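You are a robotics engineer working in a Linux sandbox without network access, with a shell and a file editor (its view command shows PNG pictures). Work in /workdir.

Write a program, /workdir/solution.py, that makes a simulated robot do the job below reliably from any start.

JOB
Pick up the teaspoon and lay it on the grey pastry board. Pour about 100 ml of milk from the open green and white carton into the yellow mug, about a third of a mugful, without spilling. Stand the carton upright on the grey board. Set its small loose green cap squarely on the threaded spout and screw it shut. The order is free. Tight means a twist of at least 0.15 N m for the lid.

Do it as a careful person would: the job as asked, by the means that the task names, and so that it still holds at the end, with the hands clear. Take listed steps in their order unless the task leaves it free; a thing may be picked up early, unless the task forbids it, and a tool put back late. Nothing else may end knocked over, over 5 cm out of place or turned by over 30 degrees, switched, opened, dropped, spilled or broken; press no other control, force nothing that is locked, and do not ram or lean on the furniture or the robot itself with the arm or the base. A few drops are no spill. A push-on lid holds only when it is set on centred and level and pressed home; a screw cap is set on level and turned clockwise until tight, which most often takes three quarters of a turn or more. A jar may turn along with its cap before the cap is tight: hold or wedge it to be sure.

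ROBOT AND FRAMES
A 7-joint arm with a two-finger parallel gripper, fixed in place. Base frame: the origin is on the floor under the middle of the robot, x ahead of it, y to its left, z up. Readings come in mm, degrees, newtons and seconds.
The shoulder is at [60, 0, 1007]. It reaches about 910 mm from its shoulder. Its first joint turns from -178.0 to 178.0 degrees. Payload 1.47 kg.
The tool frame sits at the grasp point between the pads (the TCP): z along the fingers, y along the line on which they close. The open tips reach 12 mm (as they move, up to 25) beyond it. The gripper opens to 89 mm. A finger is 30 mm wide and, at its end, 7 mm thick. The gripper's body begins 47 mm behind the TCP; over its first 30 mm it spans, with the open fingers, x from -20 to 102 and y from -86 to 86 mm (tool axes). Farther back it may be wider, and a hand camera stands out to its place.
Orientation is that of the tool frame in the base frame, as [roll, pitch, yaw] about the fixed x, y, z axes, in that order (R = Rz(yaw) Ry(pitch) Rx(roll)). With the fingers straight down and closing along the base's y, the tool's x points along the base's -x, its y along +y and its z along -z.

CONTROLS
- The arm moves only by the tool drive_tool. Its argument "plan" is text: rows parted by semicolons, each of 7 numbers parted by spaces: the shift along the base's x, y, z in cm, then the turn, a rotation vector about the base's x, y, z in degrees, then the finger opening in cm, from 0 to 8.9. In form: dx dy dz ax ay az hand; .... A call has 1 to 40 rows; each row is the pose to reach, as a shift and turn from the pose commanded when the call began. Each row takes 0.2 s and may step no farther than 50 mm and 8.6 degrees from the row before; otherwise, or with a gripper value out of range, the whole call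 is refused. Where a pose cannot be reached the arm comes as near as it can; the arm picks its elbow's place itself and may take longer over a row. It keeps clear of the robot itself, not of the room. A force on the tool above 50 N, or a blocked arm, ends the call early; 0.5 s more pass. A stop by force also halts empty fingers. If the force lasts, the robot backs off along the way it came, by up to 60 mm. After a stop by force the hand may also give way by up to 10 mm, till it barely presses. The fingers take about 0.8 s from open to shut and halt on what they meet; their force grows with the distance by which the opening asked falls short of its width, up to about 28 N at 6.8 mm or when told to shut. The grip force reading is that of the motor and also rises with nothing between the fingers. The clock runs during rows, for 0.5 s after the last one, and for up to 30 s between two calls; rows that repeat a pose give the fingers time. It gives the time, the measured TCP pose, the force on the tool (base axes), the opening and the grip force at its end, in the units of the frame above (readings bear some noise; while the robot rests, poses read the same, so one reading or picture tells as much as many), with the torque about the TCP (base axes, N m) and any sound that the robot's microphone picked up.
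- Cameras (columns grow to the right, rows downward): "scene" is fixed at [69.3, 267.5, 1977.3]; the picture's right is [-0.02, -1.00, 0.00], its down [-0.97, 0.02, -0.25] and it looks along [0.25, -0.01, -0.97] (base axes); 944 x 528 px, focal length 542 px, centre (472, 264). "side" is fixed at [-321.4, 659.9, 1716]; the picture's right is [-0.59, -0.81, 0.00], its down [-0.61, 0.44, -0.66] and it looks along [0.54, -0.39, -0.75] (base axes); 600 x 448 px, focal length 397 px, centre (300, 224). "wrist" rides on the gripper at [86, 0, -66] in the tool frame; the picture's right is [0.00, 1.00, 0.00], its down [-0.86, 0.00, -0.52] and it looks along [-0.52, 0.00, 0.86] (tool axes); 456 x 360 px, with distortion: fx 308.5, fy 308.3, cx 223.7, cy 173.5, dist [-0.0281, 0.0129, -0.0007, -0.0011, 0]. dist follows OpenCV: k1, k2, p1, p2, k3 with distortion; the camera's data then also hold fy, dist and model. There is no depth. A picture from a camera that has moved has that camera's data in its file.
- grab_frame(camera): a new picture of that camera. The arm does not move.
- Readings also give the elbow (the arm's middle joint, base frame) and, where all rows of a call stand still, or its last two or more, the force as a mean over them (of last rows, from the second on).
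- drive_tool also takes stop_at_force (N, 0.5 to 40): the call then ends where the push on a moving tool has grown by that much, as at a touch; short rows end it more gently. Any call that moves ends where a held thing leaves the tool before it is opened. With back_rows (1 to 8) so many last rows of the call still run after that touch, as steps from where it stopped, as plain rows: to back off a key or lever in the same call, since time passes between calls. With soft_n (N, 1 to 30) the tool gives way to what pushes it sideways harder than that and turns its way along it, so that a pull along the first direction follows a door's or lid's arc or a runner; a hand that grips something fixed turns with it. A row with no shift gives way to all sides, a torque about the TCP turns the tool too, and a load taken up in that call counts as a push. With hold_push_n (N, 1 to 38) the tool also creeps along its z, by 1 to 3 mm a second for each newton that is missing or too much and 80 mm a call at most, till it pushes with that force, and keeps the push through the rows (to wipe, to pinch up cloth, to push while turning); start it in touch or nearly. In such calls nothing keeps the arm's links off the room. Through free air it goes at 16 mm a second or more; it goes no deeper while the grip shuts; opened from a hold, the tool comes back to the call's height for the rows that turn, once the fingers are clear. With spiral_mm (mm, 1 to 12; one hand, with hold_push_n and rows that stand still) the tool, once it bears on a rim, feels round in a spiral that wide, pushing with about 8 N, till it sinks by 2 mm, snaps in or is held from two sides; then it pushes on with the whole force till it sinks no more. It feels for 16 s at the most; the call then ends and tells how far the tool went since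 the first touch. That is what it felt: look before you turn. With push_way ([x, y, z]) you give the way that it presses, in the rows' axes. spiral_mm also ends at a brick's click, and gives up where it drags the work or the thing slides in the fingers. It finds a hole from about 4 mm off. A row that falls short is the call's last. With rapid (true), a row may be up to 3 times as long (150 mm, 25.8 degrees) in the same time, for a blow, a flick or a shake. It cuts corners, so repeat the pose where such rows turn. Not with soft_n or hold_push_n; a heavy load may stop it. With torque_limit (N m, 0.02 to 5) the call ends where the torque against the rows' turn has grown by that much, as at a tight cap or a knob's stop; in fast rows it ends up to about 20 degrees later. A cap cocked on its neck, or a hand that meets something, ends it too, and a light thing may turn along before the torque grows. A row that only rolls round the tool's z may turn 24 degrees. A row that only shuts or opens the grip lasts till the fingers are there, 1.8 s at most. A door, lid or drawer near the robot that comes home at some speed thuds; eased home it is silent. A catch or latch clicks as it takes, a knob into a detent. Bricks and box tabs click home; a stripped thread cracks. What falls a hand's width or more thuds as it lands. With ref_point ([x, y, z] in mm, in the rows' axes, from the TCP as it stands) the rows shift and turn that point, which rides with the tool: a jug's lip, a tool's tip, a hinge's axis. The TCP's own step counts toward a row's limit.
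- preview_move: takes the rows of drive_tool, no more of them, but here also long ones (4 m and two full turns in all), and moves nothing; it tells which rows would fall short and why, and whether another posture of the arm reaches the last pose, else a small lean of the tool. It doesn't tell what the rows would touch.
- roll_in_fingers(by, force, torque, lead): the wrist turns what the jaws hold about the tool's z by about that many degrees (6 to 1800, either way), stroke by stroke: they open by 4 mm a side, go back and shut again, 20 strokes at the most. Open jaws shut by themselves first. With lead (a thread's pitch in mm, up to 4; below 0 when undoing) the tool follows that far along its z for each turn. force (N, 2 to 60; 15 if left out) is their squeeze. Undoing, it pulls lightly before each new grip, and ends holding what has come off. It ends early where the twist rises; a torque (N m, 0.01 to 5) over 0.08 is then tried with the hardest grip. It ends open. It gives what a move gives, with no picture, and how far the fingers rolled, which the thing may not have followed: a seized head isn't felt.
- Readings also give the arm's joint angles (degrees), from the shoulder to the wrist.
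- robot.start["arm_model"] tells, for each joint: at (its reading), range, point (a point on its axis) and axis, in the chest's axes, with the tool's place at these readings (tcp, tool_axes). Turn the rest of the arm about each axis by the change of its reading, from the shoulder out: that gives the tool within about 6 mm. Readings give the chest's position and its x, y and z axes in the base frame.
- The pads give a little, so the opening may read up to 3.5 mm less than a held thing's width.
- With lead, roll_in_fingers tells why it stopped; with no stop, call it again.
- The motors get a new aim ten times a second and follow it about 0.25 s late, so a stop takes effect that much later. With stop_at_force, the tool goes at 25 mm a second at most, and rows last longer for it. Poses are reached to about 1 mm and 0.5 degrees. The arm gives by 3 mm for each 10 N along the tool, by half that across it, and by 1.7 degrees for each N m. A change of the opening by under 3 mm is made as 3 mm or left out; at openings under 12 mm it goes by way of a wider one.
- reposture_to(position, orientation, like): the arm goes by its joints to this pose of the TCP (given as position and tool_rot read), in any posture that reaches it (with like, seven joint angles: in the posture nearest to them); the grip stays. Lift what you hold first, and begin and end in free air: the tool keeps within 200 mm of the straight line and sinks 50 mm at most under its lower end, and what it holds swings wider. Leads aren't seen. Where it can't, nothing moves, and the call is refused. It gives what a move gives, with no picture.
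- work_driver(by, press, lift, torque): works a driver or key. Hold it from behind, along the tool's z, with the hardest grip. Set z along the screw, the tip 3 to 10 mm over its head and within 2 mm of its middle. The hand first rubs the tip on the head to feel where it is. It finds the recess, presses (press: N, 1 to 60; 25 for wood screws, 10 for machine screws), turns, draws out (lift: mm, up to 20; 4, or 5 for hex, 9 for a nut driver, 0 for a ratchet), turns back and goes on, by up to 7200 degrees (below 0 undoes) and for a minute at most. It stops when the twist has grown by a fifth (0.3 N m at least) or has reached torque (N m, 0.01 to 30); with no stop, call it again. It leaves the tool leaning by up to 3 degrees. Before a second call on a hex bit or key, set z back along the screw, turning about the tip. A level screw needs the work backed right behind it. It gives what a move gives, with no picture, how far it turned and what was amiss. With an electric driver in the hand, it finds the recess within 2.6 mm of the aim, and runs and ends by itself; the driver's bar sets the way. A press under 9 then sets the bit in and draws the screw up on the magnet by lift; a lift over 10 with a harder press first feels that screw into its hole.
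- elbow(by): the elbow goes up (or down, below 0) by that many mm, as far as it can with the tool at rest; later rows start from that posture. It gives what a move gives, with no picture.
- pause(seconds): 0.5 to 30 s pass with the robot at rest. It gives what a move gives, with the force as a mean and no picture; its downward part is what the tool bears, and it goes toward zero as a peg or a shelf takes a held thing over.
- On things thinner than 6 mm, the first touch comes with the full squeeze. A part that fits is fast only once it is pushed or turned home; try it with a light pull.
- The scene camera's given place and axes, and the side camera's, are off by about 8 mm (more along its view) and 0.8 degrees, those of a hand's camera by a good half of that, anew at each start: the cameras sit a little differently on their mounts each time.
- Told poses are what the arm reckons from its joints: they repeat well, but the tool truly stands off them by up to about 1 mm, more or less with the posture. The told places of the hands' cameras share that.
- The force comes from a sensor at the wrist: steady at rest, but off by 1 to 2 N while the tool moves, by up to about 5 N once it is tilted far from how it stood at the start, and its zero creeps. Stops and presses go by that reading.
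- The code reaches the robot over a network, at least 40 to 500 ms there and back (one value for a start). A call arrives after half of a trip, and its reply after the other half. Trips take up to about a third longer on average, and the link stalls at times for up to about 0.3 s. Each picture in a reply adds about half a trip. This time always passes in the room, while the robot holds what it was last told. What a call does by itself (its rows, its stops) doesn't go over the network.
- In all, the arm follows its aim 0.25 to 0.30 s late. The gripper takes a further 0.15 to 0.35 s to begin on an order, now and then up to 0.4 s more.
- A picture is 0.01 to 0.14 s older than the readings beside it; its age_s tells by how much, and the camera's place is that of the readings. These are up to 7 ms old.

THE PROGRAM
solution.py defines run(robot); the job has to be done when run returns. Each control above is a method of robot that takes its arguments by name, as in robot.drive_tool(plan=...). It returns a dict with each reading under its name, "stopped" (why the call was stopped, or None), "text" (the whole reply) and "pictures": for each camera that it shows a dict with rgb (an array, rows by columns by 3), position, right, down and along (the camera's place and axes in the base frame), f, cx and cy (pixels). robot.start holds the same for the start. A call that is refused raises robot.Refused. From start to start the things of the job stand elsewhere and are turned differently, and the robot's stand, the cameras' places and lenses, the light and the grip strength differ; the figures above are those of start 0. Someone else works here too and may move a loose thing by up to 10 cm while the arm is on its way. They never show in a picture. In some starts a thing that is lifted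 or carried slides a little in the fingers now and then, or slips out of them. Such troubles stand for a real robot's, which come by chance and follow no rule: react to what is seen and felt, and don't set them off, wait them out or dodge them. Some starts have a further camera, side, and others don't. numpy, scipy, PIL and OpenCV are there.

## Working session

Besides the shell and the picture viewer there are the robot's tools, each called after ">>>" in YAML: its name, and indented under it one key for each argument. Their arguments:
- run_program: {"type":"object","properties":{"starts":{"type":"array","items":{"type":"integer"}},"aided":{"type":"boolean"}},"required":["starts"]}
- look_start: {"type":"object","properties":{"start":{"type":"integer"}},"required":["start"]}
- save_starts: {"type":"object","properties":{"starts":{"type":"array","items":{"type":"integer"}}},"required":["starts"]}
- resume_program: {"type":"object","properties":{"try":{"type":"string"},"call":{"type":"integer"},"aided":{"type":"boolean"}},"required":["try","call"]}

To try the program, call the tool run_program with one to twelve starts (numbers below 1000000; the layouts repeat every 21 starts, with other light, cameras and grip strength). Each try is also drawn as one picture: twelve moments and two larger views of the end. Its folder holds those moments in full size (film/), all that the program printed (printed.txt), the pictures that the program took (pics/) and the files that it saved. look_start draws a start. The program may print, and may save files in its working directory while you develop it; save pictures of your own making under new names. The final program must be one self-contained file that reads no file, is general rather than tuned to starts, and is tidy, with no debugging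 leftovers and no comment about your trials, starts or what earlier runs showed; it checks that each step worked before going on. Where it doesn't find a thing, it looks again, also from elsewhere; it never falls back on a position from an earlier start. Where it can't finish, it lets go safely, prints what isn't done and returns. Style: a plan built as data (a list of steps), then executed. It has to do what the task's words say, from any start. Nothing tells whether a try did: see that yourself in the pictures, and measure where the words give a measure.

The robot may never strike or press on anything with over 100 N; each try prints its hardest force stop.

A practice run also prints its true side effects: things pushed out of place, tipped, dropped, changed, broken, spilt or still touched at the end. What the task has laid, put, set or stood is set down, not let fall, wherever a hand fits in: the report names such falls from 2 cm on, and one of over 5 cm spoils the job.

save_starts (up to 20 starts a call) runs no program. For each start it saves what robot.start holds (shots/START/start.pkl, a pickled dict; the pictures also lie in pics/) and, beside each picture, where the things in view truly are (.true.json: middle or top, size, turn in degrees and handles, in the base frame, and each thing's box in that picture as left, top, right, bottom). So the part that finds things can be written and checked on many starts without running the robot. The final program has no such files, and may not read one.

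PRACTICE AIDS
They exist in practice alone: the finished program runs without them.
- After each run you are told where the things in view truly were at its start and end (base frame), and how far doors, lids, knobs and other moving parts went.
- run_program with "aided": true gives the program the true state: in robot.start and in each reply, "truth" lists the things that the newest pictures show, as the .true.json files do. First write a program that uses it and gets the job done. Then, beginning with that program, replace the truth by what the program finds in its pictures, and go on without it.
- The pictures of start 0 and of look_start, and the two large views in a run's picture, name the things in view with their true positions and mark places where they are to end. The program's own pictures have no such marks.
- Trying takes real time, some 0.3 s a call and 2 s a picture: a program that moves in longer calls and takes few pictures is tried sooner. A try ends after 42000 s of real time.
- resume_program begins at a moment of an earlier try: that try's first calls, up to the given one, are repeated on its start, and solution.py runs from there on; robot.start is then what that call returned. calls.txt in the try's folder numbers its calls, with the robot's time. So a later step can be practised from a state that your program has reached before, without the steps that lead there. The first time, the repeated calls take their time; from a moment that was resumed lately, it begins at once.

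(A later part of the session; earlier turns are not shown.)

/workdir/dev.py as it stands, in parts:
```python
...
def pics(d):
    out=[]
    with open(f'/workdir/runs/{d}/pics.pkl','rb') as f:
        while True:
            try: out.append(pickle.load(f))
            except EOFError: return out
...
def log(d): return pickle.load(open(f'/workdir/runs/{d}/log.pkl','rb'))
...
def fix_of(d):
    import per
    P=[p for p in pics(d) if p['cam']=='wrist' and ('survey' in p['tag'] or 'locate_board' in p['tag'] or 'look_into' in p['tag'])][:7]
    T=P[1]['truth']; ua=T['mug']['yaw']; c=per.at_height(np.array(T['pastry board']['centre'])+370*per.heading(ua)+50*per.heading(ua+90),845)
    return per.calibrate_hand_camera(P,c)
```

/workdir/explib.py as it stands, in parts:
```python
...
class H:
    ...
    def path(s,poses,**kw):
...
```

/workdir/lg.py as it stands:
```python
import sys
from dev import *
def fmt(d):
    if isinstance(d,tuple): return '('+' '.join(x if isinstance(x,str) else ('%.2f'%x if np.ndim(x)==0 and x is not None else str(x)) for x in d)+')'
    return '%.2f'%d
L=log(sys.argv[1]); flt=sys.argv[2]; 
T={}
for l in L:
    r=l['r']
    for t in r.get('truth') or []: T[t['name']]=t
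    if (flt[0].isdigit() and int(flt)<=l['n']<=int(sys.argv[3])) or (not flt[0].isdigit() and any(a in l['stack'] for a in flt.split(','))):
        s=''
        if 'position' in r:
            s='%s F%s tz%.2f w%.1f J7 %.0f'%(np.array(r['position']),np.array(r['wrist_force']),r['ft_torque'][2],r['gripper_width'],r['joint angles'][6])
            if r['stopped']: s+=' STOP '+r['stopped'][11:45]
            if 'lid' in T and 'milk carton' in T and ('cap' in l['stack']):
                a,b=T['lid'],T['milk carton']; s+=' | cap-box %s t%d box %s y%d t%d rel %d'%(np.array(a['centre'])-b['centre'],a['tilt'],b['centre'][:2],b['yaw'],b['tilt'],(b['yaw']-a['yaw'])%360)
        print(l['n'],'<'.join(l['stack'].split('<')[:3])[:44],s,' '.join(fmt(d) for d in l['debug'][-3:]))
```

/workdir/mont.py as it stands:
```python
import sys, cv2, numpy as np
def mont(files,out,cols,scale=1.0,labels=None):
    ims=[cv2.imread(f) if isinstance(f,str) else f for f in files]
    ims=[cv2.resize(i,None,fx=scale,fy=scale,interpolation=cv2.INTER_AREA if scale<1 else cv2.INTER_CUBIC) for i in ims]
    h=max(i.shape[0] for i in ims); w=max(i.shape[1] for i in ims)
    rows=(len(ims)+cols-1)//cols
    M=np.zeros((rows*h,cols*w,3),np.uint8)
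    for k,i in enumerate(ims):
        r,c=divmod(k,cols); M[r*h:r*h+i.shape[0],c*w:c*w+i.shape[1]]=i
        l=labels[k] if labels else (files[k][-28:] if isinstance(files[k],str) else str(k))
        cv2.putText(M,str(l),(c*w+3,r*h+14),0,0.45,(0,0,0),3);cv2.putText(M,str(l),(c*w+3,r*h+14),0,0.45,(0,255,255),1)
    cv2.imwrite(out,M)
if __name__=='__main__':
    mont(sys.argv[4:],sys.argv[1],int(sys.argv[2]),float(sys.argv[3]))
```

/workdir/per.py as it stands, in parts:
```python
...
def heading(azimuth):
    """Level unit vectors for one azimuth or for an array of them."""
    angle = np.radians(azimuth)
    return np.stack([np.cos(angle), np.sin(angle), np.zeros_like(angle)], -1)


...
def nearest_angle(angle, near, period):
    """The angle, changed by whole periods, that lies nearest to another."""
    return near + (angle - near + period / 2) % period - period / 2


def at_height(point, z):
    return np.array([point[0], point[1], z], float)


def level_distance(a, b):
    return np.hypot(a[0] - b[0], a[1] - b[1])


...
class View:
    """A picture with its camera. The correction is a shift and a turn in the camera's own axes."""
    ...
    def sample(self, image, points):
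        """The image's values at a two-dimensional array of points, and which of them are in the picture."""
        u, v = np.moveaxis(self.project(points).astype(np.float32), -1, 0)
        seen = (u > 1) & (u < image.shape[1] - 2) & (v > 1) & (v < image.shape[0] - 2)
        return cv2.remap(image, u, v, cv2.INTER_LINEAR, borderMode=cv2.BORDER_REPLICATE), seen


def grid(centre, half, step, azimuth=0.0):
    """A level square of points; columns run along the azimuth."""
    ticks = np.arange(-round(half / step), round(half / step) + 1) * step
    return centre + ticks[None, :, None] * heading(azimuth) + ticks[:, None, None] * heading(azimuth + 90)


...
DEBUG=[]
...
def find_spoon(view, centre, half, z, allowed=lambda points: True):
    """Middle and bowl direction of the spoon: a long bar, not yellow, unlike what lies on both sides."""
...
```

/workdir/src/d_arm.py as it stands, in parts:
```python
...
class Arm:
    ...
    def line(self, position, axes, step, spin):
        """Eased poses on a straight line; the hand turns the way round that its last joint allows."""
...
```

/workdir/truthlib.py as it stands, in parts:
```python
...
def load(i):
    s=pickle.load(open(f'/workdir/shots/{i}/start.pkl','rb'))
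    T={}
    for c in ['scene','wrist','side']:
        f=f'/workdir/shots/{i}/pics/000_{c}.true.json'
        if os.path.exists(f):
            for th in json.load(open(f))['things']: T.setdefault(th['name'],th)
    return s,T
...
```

```bash
cd /workdir; cat src/b_view.py; ls runs
```

```text
# ---------------------------------------------------------------- pictures

def ramp(value, low, high):
    return np.clip((value - low) / (high - low), 0, 1)


class View:
    """A picture with its camera. The correction is a shift and a turn in the camera's own axes."""

    def __init__(self, picture, correction=np.zeros(6)):
        left, _, right = np.linalg.svd(np.c_[picture["right"], picture["down"], picture["along"]])
        told = left @ right
        self.axes = told @ Rotation.from_rotvec(np.radians(correction[3:])).as_matrix()
        self.place = np.array(picture["position"]) + told @ correction[:3]
        self.matrix = np.array([[picture["f"], 0, picture["cx"]],
                                [0, picture.get("fy", picture["f"]), picture["cy"]], [0, 0, 1.0]])
        self.distortion = np.array(picture.get("dist", np.zeros(5)), float)
        self.pixels = picture["rgb"]

    def colour(self):
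        return cv2.GaussianBlur(self.pixels.astype(np.float32), (0, 0), 0.6)

    def shade(self):
        return np.log(self.colour().mean(2) + 12)

    def green(self):
        r, g, b = cv2.split(self.colour())
        return ramp((g - np.maximum(r, b)) / (g + 15), 0.1, 0.3)

    def white(self):
        return self.colour().min(2) / 120

    def colourless(self):
        r, g, b = cv2.split(self.colour())
        return ((r + b) / 2 - g) / 35

    def yellow(self):
        r, _, b = cv2.split(self.colour())
        return ramp(r - b, 15, 150)

    def project(self, points):
        local = (np.asarray(points, float) - self.place) @ self.axes
        x, y = np.moveaxis(np.clip(local[..., :2] / np.maximum(local[..., 2:], 1e-3), -2, 2), -1, 0)
        k1, k2, p1, p2, k3 = self.distortion
        r2 = x * x + y * y
        gain = 1 + r2 * (k1 + r2 * (k2 + r2 * k3))
        bent = np.stack([x * gain + 2 * p1 * x * y + p2 * (r2 + 2 * x * x),
                         y * gain + p1 * (r2 + 2 * y * y) + 2 * p2 * x * y], -1)
        return bent * np.diag(self.matrix)[:2] + self.matrix[:2, 2]

    def on_plane(self, pixels, point, normal=UP):
        """Where the rays through these pixels meet a plane."""
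        ideal = cv2.undistortPoints(np.asarray(pixels, float).reshape(-1, 1, 2), self.matrix, self.distortion)
        rays = np.c_[ideal.reshape(-1, 2), np.ones(len(ideal))] @ self.axes.T
        return self.place + rays * ((point - self.place) @ normal / (rays @ normal))[:, None]

    def sample(self, image, points):
        """The image's values at a two-dimensional array of points, and which of them are in the picture."""
        u, v = np.moveaxis(self.project(points).astype(np.float32), -1, 0)
        seen = (u > 1) & (u < image.shape[1] - 2) & (v > 1) & (v < image.shape[0] - 2)
        return cv2.remap(image, u, v, cv2.INTER_LINEAR, borderMode=cv2.BORDER_REPLICATE), seen


def grid(centre, half, step, azimuth=0.0):
    """A level square of points; columns run along the azimuth."""
    ticks = np.arange(-round(half / step), round(half / step) + 1) * step
    return centre + ticks[None, :, None] * heading(azimuth) + ticks[:, None, None] * heading(azimuth + 90)


def masked_mean(values, seen, mask):
    """The mean under a sliding mask, and the share of the mask that is in the picture."""
    kernel = (mask / mask.sum()).astype(np.float32)
    share, total = (cv2.filter2D(image.astype(np.float32), -1, kernel, borderType=cv2.BORDER_CONSTANT)
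                    for image in (seen, values * seen))
    return total / np.maximum(share, 1e-3), share


def peak(scores, points):
    index = np.unravel_index(np.argmax(scores), scores.shape)
    return float(scores[index]), points[index]


def best_ring(view, image, centre, half, filled, empty):
    """Score and place of the spot where the image is high in one ring and low in another."""
    step = 1.5
    reach = max(filled[1], empty[1])
    points = grid(centre, half + reach, step)
    values, seen = view.sample(image, points)
    radius = np.linalg.norm(grid(np.zeros(3), reach, step), axis=2)
    high, high_share = masked_mean(values, seen, (radius >= filled[0]) & (radius <= filled[1]))
    low, low_share = masked_mean(values, seen, (radius >= empty[0]) & (radius <= empty[1]))
    usable = (high_share > 0.6) & (low_share > 0.6) & (np.linalg.norm(points - centre, axis=2) <= half)
    return peak((high - low) * usable, points)


def edge_offsets(view, image, starts, outward, reach):
    """How far along each line the image falls most steeply, and whether that edge is a clear one."""
    offsets = np.arange(-reach, reach + 0.01, 0.125)
    values, seen = view.sample(image, starts[:, None] + outward[:, None] * offsets[None, :, None])
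    smooth = cv2.GaussianBlur(values, (25, 1), 4)
    fall = smooth[:, :-8] - smooth[:, 8:]
    return offsets[4:-4][fall.argmax(1)], (fall.max(1) > 0.15) & seen.all(1)


def fit_outline(view, image, centre, rings, azimuths=np.arange(0, 360, 4.0)):
    """Place a round thing, given as (radius, height over the centre) rings, so that the image falls
    along its outline. Returns its centre and the share of the outline that fits. Only a whole
    outline may come out a little larger or smaller than given."""
    outward = heading(azimuths)
    growth = float(np.ptp(azimuths) > 270)
    margin = share = 0.0
    for reach in (5.0, 2.5):
        edges = np.array([centre + height * UP + radius * outward for radius, height in rings])
        edges = view.place + (edges - view.place) * (centre[2] - view.place[2]) / (edges[..., 2:] - view.place[2])
        outline = edges[np.sum(edges * outward, 2).argmax(0), np.arange(len(outward))]
        offsets, clear = edge_offsets(view, image, outline + margin * outward, outward, reach)
        if clear.sum() < 10:
            return centre, 0.0
        fit = least_squares(lambda x: (offsets - outward[:, :2] @ x[:2] - growth * x[2])[clear], np.zeros(3),
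                            loss="cauchy", f_scale=reach / 8)
        centre, margin = centre + np.r_[fit.x[:2], 0], margin + growth * fit.x[2]
        share = np.sum(np.abs(fit.fun) < 1.0) / len(outward)
    DEBUG.append((offsets,clear)); DEBUG.append(margin)
    return centre, share * (abs(margin) < 2.5)
DEBUG=[]


# ---------------------------------------------------------------- the hand camera's true mount

def worktop_matches(views, centre, reach):
    """Rows (view, other view, pixel, other pixel) for speckles of the worktop that two views share."""
    half, size = 260, 16
    points = grid(centre, half, 1.0)
    maps = []
    for view in views:
        shade, seen = view.sample(view.shade(), points)
        detail = cv2.GaussianBlur(shade, (0, 0), 0.8) - cv2.GaussianBlur(shade, (0, 0), 6)
        maps.append((detail * seen, cv2.erode(seen.astype(np.uint8), np.ones((2 * size + 1,) * 2))))
    wide = size + reach
    spots = [(y, x) for y in range(wide, 2 * half - wide, 24) for x in range(wide, 2 * half - wide, 24)]
    rows = []
    for i, (first, first_seen) in enumerate(maps):
        for j, (second, second_seen) in enumerate(maps[:i]):
            for y, x in spots:
                patch = first[y - size:y + size + 1, x - size:x + size + 1]
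                if not (first_seen[y, x] and second_seen[y, x]) or patch.std() < 0.04:
                    continue
                shift = distinct_match(second[y - wide:y + wide + 1, x - wide:x + wide + 1], patch)
                if shift is not None:
                    rows.append((i, j, *views[i].project(points[y, x]),
                                 *views[j].project(points[y, x] + np.r_[shift, 0])))
    return np.array(rows).reshape(-1, 6)


def distinct_match(window, patch):
    """The patch's shift from the middle of the window, if it matches at one place only."""
    scores = cv2.matchTemplate(window, patch, cv2.TM_CCOEFF_NORMED)
    _, top, _, (x, y) = cv2.minMaxLoc(scores)
    last = len(scores) - 1
    others = scores.copy()
    others[max(y - 4, 0):y + 5, max(x - 4, 0):x + 5] = 0
    if top < 0.7 or others.max() > 0.7 * top or not (0 < x < last and 0 < y < last):
        return None
    fine = [0.5 * (a - b) / (a - 2 * top + b)
            for a, b in ((scores[y, x - 1], scores[y, x + 1]), (scores[y - 1, x], scores[y + 1, x]))]
    return np.array([x, y]) + fine - last / 2


def calibrate_hand_camera(pictures, centre):
    """The correction of the camera's mount that makes all pictures agree on the worktop's pattern."""
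    correction = np.zeros(6)
    for reach in (26, 8):
        rows = worktop_matches([View(picture, correction) for picture in pictures], centre, reach)
        if len(rows) < 30:
            return None

        def mismatch(trial):
            gaps = np.zeros((len(rows), 3))
            for index, picture in enumerate(pictures):
                view = View(picture, trial)
                for side, sign in ((0, 1), (1, -1)):
                    own = rows[:, side] == index
                    if own.any():
                        gaps[own] += sign * view.on_plane(rows[own, 2 + 2 * side:4 + 2 * side], centre)
            return np.r_[gaps[:, :2].ravel(), trial[:3] / 8, trial[3:]]

        for loss, scale in (("soft_l1", 5.0), ("cauchy", 0.7)):
            fit = least_squares(mismatch, correction, loss=loss, f_scale=scale)
            correction = fit.x
    DEBUG.append((len(rows),np.median(np.abs(fit.fun))))
    return correction if np.median(np.abs(fit.fun)) < 0.8 else None

003_start0
004_start1
005_start1
006_start1
007_start1
008_start1
009_start1
010_start0
010_start19
010_start3
010_start5
011_start10
011_start11
011_start12
011_start13
011_start14
011_start15
011_start2
011_start4
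011_start6
011_start7
011_start8
011_start9
012_start13
012_start4
012_start5
013_start0
013_start14
014_start0
014_start14
015_start1
015_start10
015_start11
015_start13
015_start2
015_start3
015_start4
015_start5
015_start6
015_start7
015_start8
015_start9
016_start6
017_start6
018_start7
019_start3
020_start12
020_start13
020_start15
020_start16
020_start17
020_start18
020_start19
020_start20
020_start21
020_start22
020_start4
020_start6
021_start12
022_start20
023_start0
023_start1
023_start12
023_start18
023_start2
023_start20
023_start3
023_start5
023_start7
023_start8
024_start23
024_start24
024_start25
024_start27
024_start30
024_start31
024_start32
024_start35
025_start26
025_start28
025_start29
025_start33
025_start34
025_start36
025_start37
025_start40
```

```bash
cd /workdir; cat dev.py; cat runs/025_start37/printed.txt; python3 lg.py 025_start37 lay_spoon | cut -c1-200 | head -90
```

```text
import pickle, numpy as np, glob, cv2
from scipy.spatial.transform import Rotation as Rot
from mont import mont
np.set_printoptions(precision=1,suppress=True,linewidth=170)
def pics(d):
    out=[]
    with open(f'/workdir/runs/{d}/pics.pkl','rb') as f:
        while True:
            try: out.append(pickle.load(f))
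            except EOFError: return out
def tag(P,t,c='wrist'): return [p for p in P if p['tag']==t and p['cam']==c]
def log(d): return pickle.load(open(f'/workdir/runs/{d}/log.pkl','rb'))
def bgr(p): return p['rgb'][...,::-1].copy()
RUNS=sorted([d.split('/')[-1] for d in glob.glob('/workdir/runs/01[01]_start*') if not d.endswith('.png')],key=lambda s:int(s.split('start')[1]))
def sheet(t,out,k=-1,cols=4,scale=1.0,cam='wrist',runs=None):
    L=[(d,tag(pics(d),t,cam)) for d in runs or RUNS]; L=[(d,p[k]) for d,p in L if p]
    mont([bgr(p) for d,p in L],out,cols,scale,[d+' '+t for d,p in L])
def fix_of(d):
    import per
    P=[p for p in pics(d) if p['cam']=='wrist' and ('survey' in p['tag'] or 'locate_board' in p['tag'] or 'look_into' in p['tag'])][:7]
    T=P[1]['truth']; ua=T['mug']['yaw']; c=per.at_height(np.array(T['pastry board']['centre'])+370*per.heading(ua)+50*per.heading(ua+90),845)
    return per.calibrate_hand_camera(P,c)
  stop 40 move<travel<lay_spoon stopped in row 9: the held thing left the tool; the commanded pose is now the measured one
lay the spoon on the board: the hand did not get where it was sent (stopped in row 9: the held thing left the tool; the commanded pose is now the measured one)
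lay the spoon on the board: the spoon is not in the fingers
  stop 62 move<lay_spoon stopped in row 7: the force on the tool changed by as much as was asked; the commanded pose now lies on the ro
lay the spoon on the board: the spoon is not in the fingers
  stop 71 move<lay_spoon stopped in row 7: the force on the tool changed by as much as was asked; the commanded pose now lies on the ro
lay the spoon on the board: the spoon is not in the fingers
lay the spoon on the board: the spoon is not in the fingers
lay the spoon on the board: the spoon is not in the fingers
lay the spoon on the board: the spoon is not in the fingers
  stop 120 move<lay_spoon stopped in row 7: the force on the tool changed by as much as was asked; the commanded pose now lies on the ro
lay the spoon on the board: the spoon is not in the fingers
[121 291s] lay the spoon on the board FAILED carton [ 0.2 -2.7] mug [-1.  -1.9] spoon [ 470.1 -380.7] 
not done: lay the spoon on the board; pour the milk; screw the cap on; check the result
29 move<travel<look [ 559.9  160.4 1149.9] F[-0.3  0.   0. ] tz0.01 w88.8 J7 6 0.82 (0.99 0.96)
30 move<travel<look [ 560.5  161.8 1018.7] F[-0.1  0.1  0.5] tz0.01 w88.8 J7 6 
31 look<look_into_mug<lay_spoon  
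32 move<travel<lay_spoon [ 595.8  171.2 1020.7] F[ 0.  -0.1 -0.1] tz-0.01 w23.9 J7 -124 1.19 (mug 0.74) (spoon 0.91)
33 view<lay_spoon  
34 move<lay_spoon [596.  171.  975.8] F[ 0.2 -0.4  0.5] tz-0.03 w23.9 J7 -125 0.62
35 move<lay_spoon [596.6 172.6 951.1] F[ 0.1 -0.2  0.3] tz-0.03 w23.9 J7 -126 
36 hold_still<grip<lay_spoon [596.6 172.5 951. ] F[-0.1 -0.2  0.4] tz-0.02 w6.9 J7 -126 
37 lift_small<lay_spoon [596.3 172.2 995.7] F[ 0.   0.1 -0.3] tz-0.03 w6.9 J7 -125 
38 move<rise<travel [ 586.5  169.2 1150.2] F[-0.1  0.  -0.2] tz-0.02 w6.9 J7 -124 
39 move<travel<lay_spoon [ 192.7  497.5 1150.1] F[ 0.  -0.1  0.1] tz-0.02 w6.9 J7 -61 
40 move<travel<lay_spoon [193.2 496.3 938.4] F[0.  0.  0.3] tz-0.03 w0.0 J7 -60 STOP row 9: the held thing left the too 
43 move<travel<look [ 559.3  160.  1150.2] F[-0.4  0.   0.1] tz0.00 w88.8 J7 5 
44 move<travel<look [ 558.2  159.7 1017.7] F[-0.1  0.   0.3] tz-0.01 w88.8 J7 6 
45 look<look_into_mug<lay_spoon  
46 move<rise<travel [ 557.7  160.1 1150.9] F[-0.2 -0.2 -0.1] tz0.02 w88.8 J7 6 1.28 (mug 0.86) (spoon 0.51)
47 move<travel<look [ 182.3  458.5 1150.1] F[ 0.2 -0.2  0.1] tz0.00 w88.8 J7 -2 
48 move<travel<look [182.7 458.1 985.7] F[0.1 0.  0.4] tz0.01 w88.8 J7 -3 
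49 look<sight_spoon<lay_spoon  
50 move<travel<lay_spoon [172.5 526.3 948. ] F[ 0.1 -0.3  0.2] tz-0.02 w24.4 J7 -67 (spoon 0.91)
51 move<lay_spoon [172.3 527.7 903.4] F[ 0.1 -0.3  0. ] tz-0.02 w24.4 J7 -67 
52 move<lay_spoon [171.4 526.  877.3] F[ 0.3 -0.4  2.3] tz-0.01 w24.4 J7 -67 
53 hold_still<grip<lay_spoon [171.8 525.  876.8] F[ 0.  -0.6  2.8] tz-0.02 w2.8 J7 -67 
56 move<travel<look [ 558.6  159.4 1150.5] F[-0.1 -0.2  0. ] tz0.01 w88.8 J7 5 
57 move<travel<look [ 558.7  159.9 1016.9] F[ 0.  -0.4  0.1] tz0.04 w88.8 J7 6 
58 look<look_into_mug<lay_spoon  
59 move<travel<lay_spoon [ 609.4  139.6 1021.9] F[ 0.3 -0.4  0. ] tz-0.03 w23.7 J7 -162 1.24 (mug 0.88) (spoon 0.70)
60 view<lay_spoon  
61 move<lay_spoon [608.6 138.7 975.5] F[0.1 0.  0.4] tz-0.02 w23.7 J7 -163 0.76
62 move<lay_spoon [609.4 139.5 954.4] F[0.4 0.1 0.6] tz-0.03 w23.7 J7 -163 STOP row 7: the force on the tool chang 
63 hold_still<grip<lay_spoon [609.4 139.5 954.3] F[ 0.3 -0.1  0. ] tz-0.03 w0.0 J7 -163 
66 move<travel<look [ 558.8  159.9 1017.3] F[ 0.  -0.1  0.3] tz0.01 w88.3 J7 6 
67 look<look_into_mug<lay_spoon  
68 move<travel<lay_spoon [ 609.   138.4 1020.8] F[ 0.3 -0.2 -0.1] tz-0.02 w23.7 J7 -162 1.18 (mug 0.87) (spoon 0.71)
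69 view<lay_spoon  
70 move<lay_spoon [608.6 139.5 975.6] F[ 0.2 -0.2  0.5] tz-0.02 w23.7 J7 -163 0.76
71 move<lay_spoon [609.6 139.  954.5] F[ 0.  -0.1  0.7] tz-0.01 w23.7 J7 -163 STOP row 7: the force on the tool chang 
72 hold_still<grip<lay_spoon [609.6 139.  954.5] F[ 0.4 -0.4  0.2] tz-0.02 w0.0 J7 -163 
75 move<travel<look [ 558.6  160.3 1018.6] F[-0.1 -0.2  0. ] tz0.02 w88.8 J7 6 
76 look<look_into_mug<lay_spoon  
77 move<rise<travel [ 558.6  159.4 1149.7] F[-0.1 -0.1  0. ] tz0.00 w88.8 J7 5 1.20 (mug 0.88) (spoon 0.54)
78 move<travel<look [ 182.1  459.6 1150. ] F[ 0.  -0.1  0.1] tz-0.01 w88.8 J7 -2 
79 move<travel<look [182.5 457.7 986.3] F[ 0.  -0.1  0.3] tz-0.01 w88.8 J7 -4 
80 look<sight_spoon<lay_spoon  
81 move<travel<lay_spoon [171.8 527.  947.5] F[-0.1  0.   0. ] tz-0.02 w24.4 J7 -57 (spoon 0.89)
82 move<lay_spoon [171.9 526.8 903.3] F[ 0.2 -0.2  0.4] tz-0.01 w24.4 J7 -56 
83 move<lay_spoon [172.4 526.4 877.2] F[-0.6 -0.8  1.8] tz-0.04 w24.4 J7 -56 
84 hold_still<grip<lay_spoon [172.4 526.5 876.9] F[ 0.  -0.2  2. ] tz-0.04 w6.9 J7 -56 
85 lift_small<lay_spoon [171.9 526.7 921.6] F[ 0.5 -0.2 -0.4] tz-0.03 w2.8 J7 -56 
88 move<travel<look [ 559.4  160.3 1150.5] F[ 0.1 -0.1  0. ] tz0.01 w88.8 J7 6 
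89 move<travel<look [ 558.1  160.  1018.1] F[-0.1 -0.1  0.1] tz0.01 w88.8 J7 7 
90 look<look_into_mug<lay_spoon  
91 move<rise<travel [ 558.1  160.8 1149.9] F[-0.2 -0.2 -0.3] tz0.01 w88.8 J7 6 1.21 (mug 0.88) (spoon 0.52)
92 move<travel<look [ 182.6  458.2 1150. ] F[ 0.2 -0.4  0.2] tz0.02 w88.8 J7 -2 
93 move<travel<look [182.4 458.4 986.2] F[ 0.2 -0.4  0.3] tz0.02 w88.8 J7 -3 
94 look<sight_spoon<lay_spoon  
95 move<travel<lay_spoon [158.  521.  947.7] F[ 0.3 -0.3  0.1] tz-0.03 w24.4 J7 -55 (spoon 0.87)
96 move<lay_spoon [157.3 521.5 902.1] F[ 0.3 -0.2  0.1] tz-0.02 w24.4 J7 -55 
97 move<lay_spoon [157.4 520.6 877.2] F[ 0.3 -0.2  0.4] tz-0.02 w24.4 J7 -55 
98 hold_still<grip<lay_spoon [157.4 520.6 877.1] F[ 0.5 -0.3  0. ] tz-0.03 w2.8 J7 -55 
101 move<travel<look [ 559.3  159.6 1150.2] F[-0.1 -0.2  0.2] tz0.02 w88.8 J7 6 
102 move<travel<look [ 558.7  159.1 1017.8] F[0.3 0.  0.2] tz0.02 w88.8 J7 8 
103 look<look_into_mug<lay_spoon  
104 move<rise<travel [ 558.3  159.7 1150.9] F[ 0.2 -0.3  0. ] tz0.02 w88.8 J7 7 1.32 (mug 0.88) (spoon 0.50)
105 move<travel<look [ 182.5  459.3 1149.3] F[ 0.6 -0.3  0.1] tz0.05 w88.8 J7 -1 
106 move<travel<look [182.6 457.6 985.7] F[ 0.3 -0.2  0.3] tz0.03 w88.8 J7 -2 
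107 look<sight_spoon<lay_spoon  
108 move<travel<lay_spoon [161.7 518.  947.7] F[ 0.5 -0.5  0.1] tz-0.02 w23.9 J7 -42 (spoon 0.89)
109 move<lay_spoon [161.3 518.1 903.1] F[ 0.4 -0.1  0.2] tz-0.01 w23.9 J7 -42 
110 move<lay_spoon [162.  518.5 877.3] F[0.6 0.1 0.8] tz0.00 w24.4 J7 -42 
111 hold_still<grip<lay_spoon [162.  518.3 877.1] F[ 0.6 -0.2  0.2] tz0.00 w2.8 J7 -42 
114 move<travel<look [ 559.   159.8 1150.7] F[0.  0.  0.2] tz0.01 w88.8 J7 7 
115 move<travel<look [ 559.1  159.5 1017.2] F[ 0.  -0.1  0.1] tz0.02 w88.8 J7 7 
116 look<look_into_mug<lay_spoon  
117 move<travel<lay_spoon [ 610.1  139.  1021.3] F[ 0.6 -0.1  0.1] tz-0.02 w23.9 J7 -162 1.33 (mug 0.87) (spoon 0.68)
118 view<lay_spoon  
119 move<lay_spoon [608.8 137.9 975.5] F[ 0.7 -0.1 -0.1] tz0.00 w23.9 J7 -162 0.76
120 move<lay_spoon [610.3 138.9 954.3] F[ 0.2 -0.1  0.7] tz0.01 w23.9 J7 -162 STOP row 7: the force on the tool chang 
121 hold_still<grip<lay_spoon [610.2 138.9 954.3] F[ 0.5 -0.1  0. ] tz-0.01 w0.0 J7 -162 
```

```bash
cd /workdir; for d in runs/015* runs/020* runs/023* runs/024* runs/025*; do echo "== $d: $(grep -E 'stop|^[a-z].*:|moved|heard' $d/printed.txt | grep -v 'milk in the mug' | cut -c1-130 | head -6 | tr '\n' '|')"; done | cut -c1-520
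```

```text
== runs/015_start1: 
== runs/015_start10: 
== runs/015_start11: 
== runs/015_start13: screw the cap on: the hand did not get where it was sent (out of reach)|screw the cap on: the hand did not get where it was sent (out of reach)|
== runs/015_start2:   stop 17 move<stand_carton stopped in row 7: the held thing left the tool; the commanded pose is now the measured one|stand the carton on the board: the carton did not come up|pour the milk: the mug has been moved|
== runs/015_start3: 
== runs/015_start4: screw the cap on: the hand did not get where it was sent (out of reach)|
== runs/015_start5: 
== runs/015_start6:   stop 42 move<travel<lay_spoon stopped in row 9: the held thing left the tool; the commanded pose is now the measured one|  heard 42 move<travel<lay_spoon thud|lay the spoon on the board: the hand did not get where it was sent (stopped in row 9: the held thing left the tool; the commanded |  heard 126 hold_still<grip<let_go<set_cap_on<screw_cap thud|screw the cap on: the cap is not on the spout|screw the cap on: the cap is no longer where it was|
== runs/015_start7: 
== runs/015_start8: 
== runs/015_start9: 
== runs/020_start12: lay the spoon on the board: the hand did not get where it was sent (out of reach)|lay the spoon on the board: the hand did not get where it was sent (out of reach)|  heard 45 move<travel<look<look_into_mug<lay_spoon thud|
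== runs/020_start13: 
== runs/020_start15: 
== runs/020_start16: 
== runs/020_start17: 
== runs/020_start18: screw the cap on: the cap does not go over the spout|
== runs/020_start19: 
== runs/020_start20:   !! moved milk carton [-1.  0. -4.] call 35 move<lay_spoon|  stop 35 move<lay_spoon stopped in row 2: the arm was blocked (forearm on something outside); the commanded pose is now the measu|lay the spoon on the board: the hand did not get where it was sent (stopped in row 2: the arm was blocked (forearm on something ou|  !! moved milk carton [1. 0. 4.] call 36 move<rise<let_go|  stop 41 move<lay_spoon stopped in row 2: the arm was blocked (forearm on something outside); the commanded pose is n
== runs/020_start21:   stop 18 move<stand_carton stopped in row 7: the held thing left the tool; the commanded pose is now the measured one|stand the carton on the board: the carton did not come up|
== runs/020_start22:   stop 40 move<travel<lay_spoon stopped in row 7: the held thing left the tool; the commanded pose is now the measured one|lay the spoon on the board: the hand did not get where it was sent (stopped in row 7: the held thing left the tool; the commanded |lay the spoon on the board: the spoon is not in the fingers|  stop 68 lift_small<lay_spoon stopped in row 6: the held thing left the tool; the commanded pose is now the measured one|lay the spoon on the board: the spoon is not in the fingers|
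== runs/020_start4: 
== runs/020_start6:   !! moved mug [39. 49.  0.] call 93 move<travel<look<pour_milk|
== runs/023_start0: 
== runs/023_start1: 
== runs/023_start12: 
== runs/023_start18: 
== runs/023_start2: 
== runs/023_start20: 
== runs/023_start3: pour the milk: the carton has slid too far in the fingers|screw the cap on: the cap has slid up in the fingers|screw the cap on: the cap has slid up in the fingers|
== runs/023_start5:   stop 40 lift_small<lay_spoon stopped in row 6: the held thing left the tool; the commanded pose is now the measured one|lay the spoon on the board: the spoon is not in the fingers|
== runs/023_start7:   stop 40 move<travel<lay_spoon stopped in row 7: the held thing left the tool; the commanded pose is now the measured one|lay the spoon on the board: the hand did not get where it was sent (stopped in row 7: the held thing left the tool; the commanded |  stop 55 move<travel<lay_spoon stopped in row 2: the held thing left the tool; the commanded pose is now the measured one|lay the spoon on the board: the spoon has not been laid on the board|
== runs/023_start8: 
== runs/024_start23: pour the milk: the carton has slid too far in the fingers|
== runs/024_start24: 
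== runs/024_start25: 
== runs/024_start27: 
== runs/024_start30: 
== runs/024_start31: 
== runs/024_start32: 
== runs/024_start35: 
== runs/025_start26:   REFUSED 41 reposture_to unfold<travel<lay_spoon it found no way there; nothing moved|pour the milk: the mug seems to have been moved|
== runs/025_start28: 
== runs/025_start29: 
== runs/025_start33:   stop 23 move<stand_carton stopped in row 9: the held thing left the tool; the commanded pose is now the measured one|  heard 23 move<stand_carton thud|stand the carton on the board: the hand did not get where it was sent (stopped in row 9: the held thing left the tool; the command|  !! moved milk carton [-16.  40.   4.] call 24 move<release_carton_top<let_go|  !! moved milk carton [ 0. 11.  0.] call 28 move<rise<let_go|
== runs/025_start34: 
== runs/025_start36: 
== runs/025_start37:   stop 40 move<travel<lay_spoon stopped in row 9: the held thing left the tool; the commanded pose is now the measured one|lay the spoon on the board: the hand did not get where it was sent (stopped in row 9: the held thing left the tool; the commanded |lay the spoon on the board: the spoon is not in the fingers|  stop 62 move<lay_spoon stopped in row 7: the force on the tool changed by as much as was asked; the commanded pose now lies on t|lay the spoon on the board: the spoon is not in the fi
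== runs/025_start40: pour the milk: the mug seems to have been moved|
```

```bash
cd /workdir; python3 lg.py 025_start33 12 40 | cut -c1-170; python3 - <<'E'
from dev import *
L=log('025_start33')
for l in L[19:30]:
    r=l['r']
    T={t['name']:t for t in r.get('truth') or []}
    if 'milk carton' in T: print(l['n'],r.get('clock'),r.get('gripper_force'),{k:v for k,v in T['milk carton'].items() if k in('centre','tilt','yaw')})
print(L[22]['r']['text'])
E
```

```text
12 move<travel<hover_over_carton [ 625.7  291.1 1149.2] F[-0.2 -1.   0.6] tz0.06 w88.8 J7 13 0.55 1.53 (mug 0.54)
13 view<hover_over_carton<stand_carton  
14 move<stand_carton [ 624.2  291.8 1150.2] F[ 0.1 -0.9  0.5] tz0.06 w88.8 J7 14 1.06 (1.00 0.99)
15 move<stand_carton [ 624.7  291.  1042.2] F[ 0.2 -0.9  0.6] tz0.07 w88.8 J7 14 
16 weigh<stand_carton [ 624.7  291.  1042.5] F[ 0.3 -1.   0.7] tz0.07 w88.8 J7 14 
17 hold_still<grip<stand_carton [ 624.8  290.7 1042.8] F[-0.7  0.1  3. ] tz0.07 w65.9 J7 14 
18 move<stand_carton [ 624.9  291.4 1101.5] F[-0.1 -0.9 -3.6] tz0.05 w65.6 J7 14 
19 weigh<stand_carton [ 624.9  291.3 1101.5] F[-0.2 -0.9 -3.5] tz0.05 w65.6 J7 14 
20 move<stand_carton [ 625.   291.  1149.9] F[ 0.  -0.8 -3.7] tz0.05 w65.6 J7 13 
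21 move<stand_carton [ 624.8  291.1 1200. ] F[ 0.1 -0.6 -3.5] tz0.04 w65.6 J7 12 
22 move<stand_carton [ 485.8  165.9 1200.6] F[ 0.3 -0.7 -3.7] tz0.05 w65.6 J7 26 
23 move<stand_carton [ 380.8  268.7 1200.5] F[ 0.1 -1.2  0.6] tz0.05 w59.9 J7 9 STOP row 9: the held thing left the too 
24 move<release_carton_top<let_go [ 380.7  268.4 1089.1] F[-0.1 -0.8  0.8] tz0.04 w59.9 J7 11 
25 lower_to_touch<set_down<release_carton_top [ 380.9  269.2 1061.4] F[-3.4 -3.2  9. ] tz0.06 w59.9 J7 11 STOP row 10: the force on the tool chan 
26 lower_to_touch<set_down<release_carton_top [ 380.8  269.3 1061.2] F[ 0.  -0.8  1.2] tz0.05 w59.9 J7 11 STOP row 3: the force on the tool chang 
27 hold_still<grip<release_carton_top [ 380.8  269.2 1061.4] F[-0.1 -0.7  0.9] tz0.05 w88.8 J7 11 
28 move<rise<let_go [ 380.8  268.3 1150.4] F[ 0.  -0.8  0.7] tz0.04 w88.8 J7 10 
29 move<travel<look [ 493.5  130.5 1223.8] F[ 0.  -0.9  0.5] tz0.05 w88.8 J7 -9 
30 look<search<hover_over_carton  
31 travel<hover_over_carton<stand_carton [ 493.2  130.4 1230.4] F[-0.2 -1.   0.6] tz0.04 w88.8 J7 -9 1.75 (0.98 0.93)
32 unfold<travel<hover_over_carton [ 428.   207.9 1229.9] F[ 0. -1.  1.] tz0.06 w88.8 J7 0 
33 move<travel<hover_over_carton [ 428.   206.4 1150. ] F[ 0.1 -0.9  1. ] tz0.06 w88.8 J7 0 
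34 view<hover_over_carton<stand_carton  
35 move<stand_carton [ 428.8  207.3 1149.7] F[-0.2 -1.   0.9] tz0.05 w88.8 J7 -1 1.18 (0.98 0.90)
36 move<stand_carton [ 427.9  206.5 1042.4] F[ 0.1 -0.9  0.7] tz0.06 w88.8 J7 -2 
37 weigh<stand_carton [ 427.9  206.4 1042.5] F[ 0.2 -0.9  0.8] tz0.06 w88.8 J7 -2 
38 hold_still<grip<stand_carton [ 427.3  207.  1044.4] F[-0.8  0.3  3.8] tz0.05 w71.6 J7 -2 
39 move<stand_carton [ 428.2  206.1 1102.6] F[ 0.2 -1.2 -3.4] tz0.08 w65.9 J7 -2 
40 weigh<stand_carton [ 428.1  206.1 1102.5] F[ 0.  -1.2 -3.3] tz0.07 w65.9 J7 -2 
20 50.0 15.1 {'centre': [626.0, 291.0, 1026.0], 'yaw': -165.0, 'tilt': 0}
21 51.5 15.0 {'centre': [626.0, 291.0, 1076.0], 'yaw': -165.0, 'tilt': 0}
22 54.3 15.1 {'centre': [487.0, 166.0, 1076.0], 'yaw': -165.0, 'tilt': 1}
23 56.6 0.0 {'centre': [432.0, 178.0, 960.0], 'yaw': -152.0, 'tilt': 30}
24 59.1 0.0 {'centre': [416.0, 218.0, 964.0], 'yaw': -151.0, 'tilt': 10}
25 61.7 0.1 {'centre': [416.0, 217.0, 964.0], 'yaw': -151.0, 'tilt': 10}
26 62.9 0.3 {'centre': [416.0, 217.0, 964.0], 'yaw': -151.0, 'tilt': 10}
27 64.7 0.0 {'centre': [416.0, 209.0, 964.0], 'yaw': -151.0, 'tilt': 13}
28 66.2 0.1 {'centre': [416.0, 220.0, 964.0], 'yaw': -150.0, 'tilt': 9}
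29 68.4 0.0 {'centre': [416.0, 220.0, 964.0], 'yaw': -150.0, 'tilt': 9}
30 None None {'centre': [416.0, 220.0, 964.0], 'yaw': -150.0, 'tilt': 9}
clock: 56.6
position: [380.8, 268.7, 1200.5]
tool_rot: [179.8, -30.0, 46.4]
wrist_force: [0.1, -1.2, 0.6]
ft_torque: [0.1, 0.03, 0.05]
gripper_width: 59.9
gripper_force: 0.0
joint angles: [76.5, -36.4, -24.9, 118.4, -19.3, 65.5, 9.2]
elbow: [49.9, -136.9, 1271.1]
joints allow a turn about the tool's z of: [210.0, -210.0]
chest position: [-0.1, -0.1, 1007.0]
chest axes: [[1.0, 0.0, 0.0], [0.0, 1.0, 0.0], [0.0, 0.0, 1.0]]
heard: thud
stopped in row 9: the held thing left the tool; the commanded pose is now the measured one
```

```bash
cd /workdir; cat truthlib.py; python3 - <<'E'
import json,glob,numpy as np
from per import heading
np.set_printoptions(precision=0,suppress=True)
for s in range(21):
    T={}
    for f in glob.glob(f'shots/{s}/**/*.true.json',recursive=True):
        d=json.load(open(f))
        d=d['things'] if isinstance(d,dict) and 'things' in d else d
        for t in d: T[t['name']]=t
    try:
        b=np.array(T['pastry board']['centre']); a=T['mug']['yaw']
        site=lambda p:(np.array(p)-b)@heading(a+np.array([0,90])).T
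        print(s,'carton',site(T['milk carton']['centre']),round((T['milk carton']['yaw']-a)%90),'mug',site(T['mug']['centre']),'cap',site(T['lid']['centre']) if 'lid' in T else None,'spoon',site(T['teaspoon']['centre']),round((T['teaspoon']['yaw']-a)%360),'sh',site([60,0,0]))
    except Exception as e: print(s,repr(e),list(T))
E
```

```text
import pickle, json, numpy as np, os
def load(i):
    s=pickle.load(open(f'/workdir/shots/{i}/start.pkl','rb'))
    T={}
    for c in ['scene','wrist','side']:
        f=f'/workdir/shots/{i}/pics/000_{c}.true.json'
        if os.path.exists(f):
            for th in json.load(open(f))['things']: T.setdefault(th['name'],th)
    return s,T
def frame(T):
    a=np.radians(T['mug']['yaw']); u=np.array([np.cos(a),np.sin(a)]); v=np.array([-u[1],u[0]])
    return np.array(T['pastry board']['centre'][:2]),u,v
0 carton [304.  78.] 5 mug [463.  60.] cap [415. -86.] spoon [445.  60.] 0 sh [ 238. -443.]
1 carton [308. -45.] 73 mug [465.  60.] cap None spoon [445.  60.] 0 sh [ 188. -443.]
2 carton [321. -37.] 72 mug [464.  61.] cap None spoon [444.  61.] 0 sh [ 187. -442.]
3 carton [345. -42.] 14 mug [463.  60.] cap None spoon [445.  60.] 0 sh [ 103. -392.]
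4 carton [426. 199.] 14 mug [464.  61.] cap None spoon [444.  61.] 0 sh [ 187. -442.]
5 carton [492. 176.] 30 mug [464.  60.] cap [415. -85.] spoon [445.  60.] 0 sh [  95. -375.]
6 carton [324. -13.] 75 mug [465.  60.] cap [416. -85.] spoon [445.  60.] 0 sh [ 188. -443.]
7 carton [334. -52.] 15 mug [464.  61.] cap [415. -84.] spoon [444.  61.] 0 sh [ 187. -442.]
8 carton [330. -42.] 16 mug [463.  60.] cap None spoon [445.  60.] 0 sh [ 187. -493.]
9 carton [320. -18.] 26 mug [465.  60.] cap None spoon [445.  60.] 0 sh [ 188. -443.]
10 carton [375. 174.] 87 mug [465.  60.] cap None spoon [445.  60.] 0 sh [ 188. -443.]
11 carton [315. -36.] 86 mug [463.  60.] cap None spoon [445.  60.] 0 sh [ 137. -443.]
12 carton [380. 163.] 59 mug [465.  60.] cap [416. -85.] spoon [445.  60.] 0 sh [ 188. -443.]
13 carton [313. -39.] 70 mug [465.  60.] cap [416. -85.] spoon [445.  60.] 0 sh [ 188. -443.]
14 carton [327.  -5.] 10 mug [475.  93.] cap None spoon [455.  93.] 0 sh [ 249. -460.]
15 carton [315. -78.] 75 mug [463.  60.] cap None spoon [445.  60.] 0 sh [ 137. -443.]
16 carton [330. -23.] 49 mug [465.  60.] cap [416. -85.] spoon [445.  60.] 0 sh [ 188. -443.]
17 carton [310. -58.] 67 mug [464.  61.] cap [415. -84.] spoon [444.  61.] 0 sh [ 187. -442.]
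18 carton [313. -87.] 13 mug [463.  60.] cap None spoon [445.  60.] 0 sh [ 137. -443.]
19 carton [449. 200.] 67 mug [464.  59.] cap None spoon [445.  60.] 0 sh [ 138. -493.]
20 carton [437. 161.] 59 mug [465.  60.] cap None spoon [445.  60.] 0 sh [ 188. -443.]
```

```bash
cd /workdir; cat > t_sp3.py <<'E'
from dev import *
import per, sys, os
from multiprocessing import Pool
def work(d):
    out=[]
    try:
        P=pics(d); fix=fix_of(d)
    except Exception as e: return out
    if fix is None: return out
    for p in P:
        if p['cam']!='wrist' or 'teaspoon' not in p['truth']: continue
        T=p['truth']; s=T['teaspoon']; c=np.array(s['centre'])
        v=per.View(p,fix); del per.DEBUG[:]
        if 'look_into_mug' in p['tag']:
            m=per.at_height(np.array(T['mug']['centre'])-19.5*per.heading(T['mug']['yaw']),929)
            r=per.find_spoon(v,m,50,936); sc=per.DEBUG[-1][1]
            on=per.level_distance(c,m)<40 and c[2]>920
            kind='on' if on else 'off'
        elif 'sight_spoon' in p['tag']:
            r=per.find_spoon(v,per.at_height(c,857),40,857); sc=per.DEBUG[-1][1]; kind='flat'
        else: continue
        e=None
        if r and kind!='off':
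            dd=r[0]-c; e=(dd@per.heading(s['yaw']),dd@per.heading(s['yaw']+90),per.nearest_angle(r[1]-s['yaw'],0,360),s.get('tilt'))
        out.append((d,p['n'],kind,sc,e))
    return out
if __name__=='__main__':
    R=[os.path.basename(d) for d in sorted(glob.glob('runs/02[0345]_start*')+glob.glob('runs/015_start*')) if os.path.isdir(d)]
    with Pool(8) as pool: res=sum(pool.map(work,R),[])
    pickle.dump(res,open('v/sp3.pkl','wb'))
    for k in ('on','off','flat'):
        s=np.array([r[3] for r in res if r[2]==k]); print(k,len(s),np.round(np.sort(s),2).tolist()[:14],np.round(np.sort(s),2).tolist()[-14:])
        E=np.array([r[4][:3] for r in res if r[2]==k and r[4]])
        if len(E): print(' mean',E.mean(0),'sd',E.std(0),'max',np.abs(E).max(0))
E
nproc; time python3 t_sp3.py
```

```text
2
on 54 [0.81, 0.82, 0.82, 0.83, 0.83, 0.83, 0.84, 0.84, 0.85, 0.85, 0.85, 0.85, 0.85, 0.85] [0.91, 0.91, 0.91, 0.92, 0.92, 0.92, 0.92, 0.92, 0.93, 0.93, 0.93, 0.93, 0.94, 0.94]
 mean [ 1.2 -0.1  0.6] sd [1.3 1.1 0.9] max [4.3 2.7 3. ]
off 136 [0.49, 0.49, 0.5, 0.5, 0.5, 0.51, 0.51, 0.51, 0.51, 0.51, 0.51, 0.52, 0.52, 0.52] [0.63, 0.63, 0.63, 0.64, 0.64, 0.65, 0.65, 0.66, 0.66, 0.67, 0.67, 0.68, 0.7, 0.71]
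flat 106 [0.79, 0.81, 0.81, 0.82, 0.82, 0.83, 0.83, 0.83, 0.83, 0.84, 0.84, 0.84, 0.84, 0.84] [0.92, 0.92, 0.92, 0.92, 0.92, 0.92, 0.93, 0.93, 0.93, 0.93, 0.93, 0.94, 0.95, 0.95]
 mean [-3.8  0.6 -1.2] sd [ 2.   2.1 30. ] max [  8.1   7.5 180. ]
real	2m43.423s
user	5m5.308s
sys	0m7.367s
```

```bash
cd /workdir; python3 - <<'E'
from dev import *
res=pickle.load(open('v/sp3.pkl','rb'))
for r in res:
    if r[2]=='flat' and r[4] and (abs(r[4][1])>3 or abs(r[4][2])>4): print(r[0],r[1],round(r[3],2),np.array(r[4]))
P=[p for p in pics('025_start37') if 'sight_spoon' in p['tag']]
import per
fix=fix_of('025_start37'); ims=[]
for p in P[:4]:
    v=per.View(p,fix); s=p['truth']['teaspoon']; c=per.at_height(s['centre'],857)
    r=per.find_spoon(v,c,40,857)
    g=per.grid(r[0],90,0.4,r[1])
    im=v.sample(p['rgb'],g)[0][112:-112,:,::-1].copy()
    cv2.line(im,(0,113),(451,113),(0,0,255),1)
    ims.append(im); print(s)
cv2.imwrite('v/a.png',np.vstack([np.hstack(ims[:2]),np.hstack(ims[2:])]))
E
```

```text
015_start1 48 0.88 [-4.7  5.5  7.   0. ]
015_start10 47 0.9 [-4.6  5.5  6.   0. ]
015_start10 137 0.9 [-4.4  5.7  4.   0. ]
015_start4 47 0.83 [-4.9  7.5  7.   0. ]
015_start6 51 0.94 [  0.1   2.  177.  176. ]
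020_start12 51 0.92 [  -2.    2. -180.  176.]
020_start6 46 0.86 [  -0.4    6.  -176.     0. ]
020_start6 143 0.84 [-4.4  5.7  4.   0. ]
023_start18 47 0.88 [-6.2 -1.4 -6.  18. ]
023_start7 49 0.86 [-4.2 -1.6 -5.  18. ]
024_start35 159 0.92 [-4.2 -1.6 -5.   5. ]
025_start37 49 0.92 [-2.8  5.7  8.  13. ]
025_start37 80 0.89 [-6.7  5.2  7.   5. ]
025_start37 94 0.87 [-2.5  5.8  5.   0. ]
025_start37 107 0.89 [-2.6  5.8  6.  13. ]
025_start40 47 0.93 [-4.1  3.9  2.   0. ]
025_start40 240 0.9 [-4.1  3.9  2.   0. ]
{'name': 'teaspoon', 'centre': [172.0, 521.0, 859.0], 'size': [140.0, 29.0, 14.0], 'yaw': -44.0, 'tilt': 13, 'foot_top_z': [849.0, 870.0], 'handles': [[158.0, 535.0, 859.0]]}
{'name': 'teaspoon', 'centre': [171.0, 520.0, 859.0], 'size': [140.0, 29.0, 14.0], 'yaw': -53.0, 'tilt': 5, 'foot_top_z': [851.0, 867.0], 'handles': [[159.0, 536.0, 859.0]]}
{'name': 'teaspoon', 'centre': [157.0, 514.0, 859.0], 'size': [140.0, 29.0, 14.0], 'yaw': -53.0, 'tilt': 0, 'foot_top_z': [852.0, 866.0], 'handles': [[145.0, 529.0, 859.0]]}
{'name': 'teaspoon', 'centre': [157.0, 514.0, 859.0], 'size': [140.0, 29.0, 14.0], 'yaw': -66.0, 'tilt': 13, 'foot_top_z': [849.0, 870.0], 'handles': [[149.0, 531.0, 859.0]]}
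```

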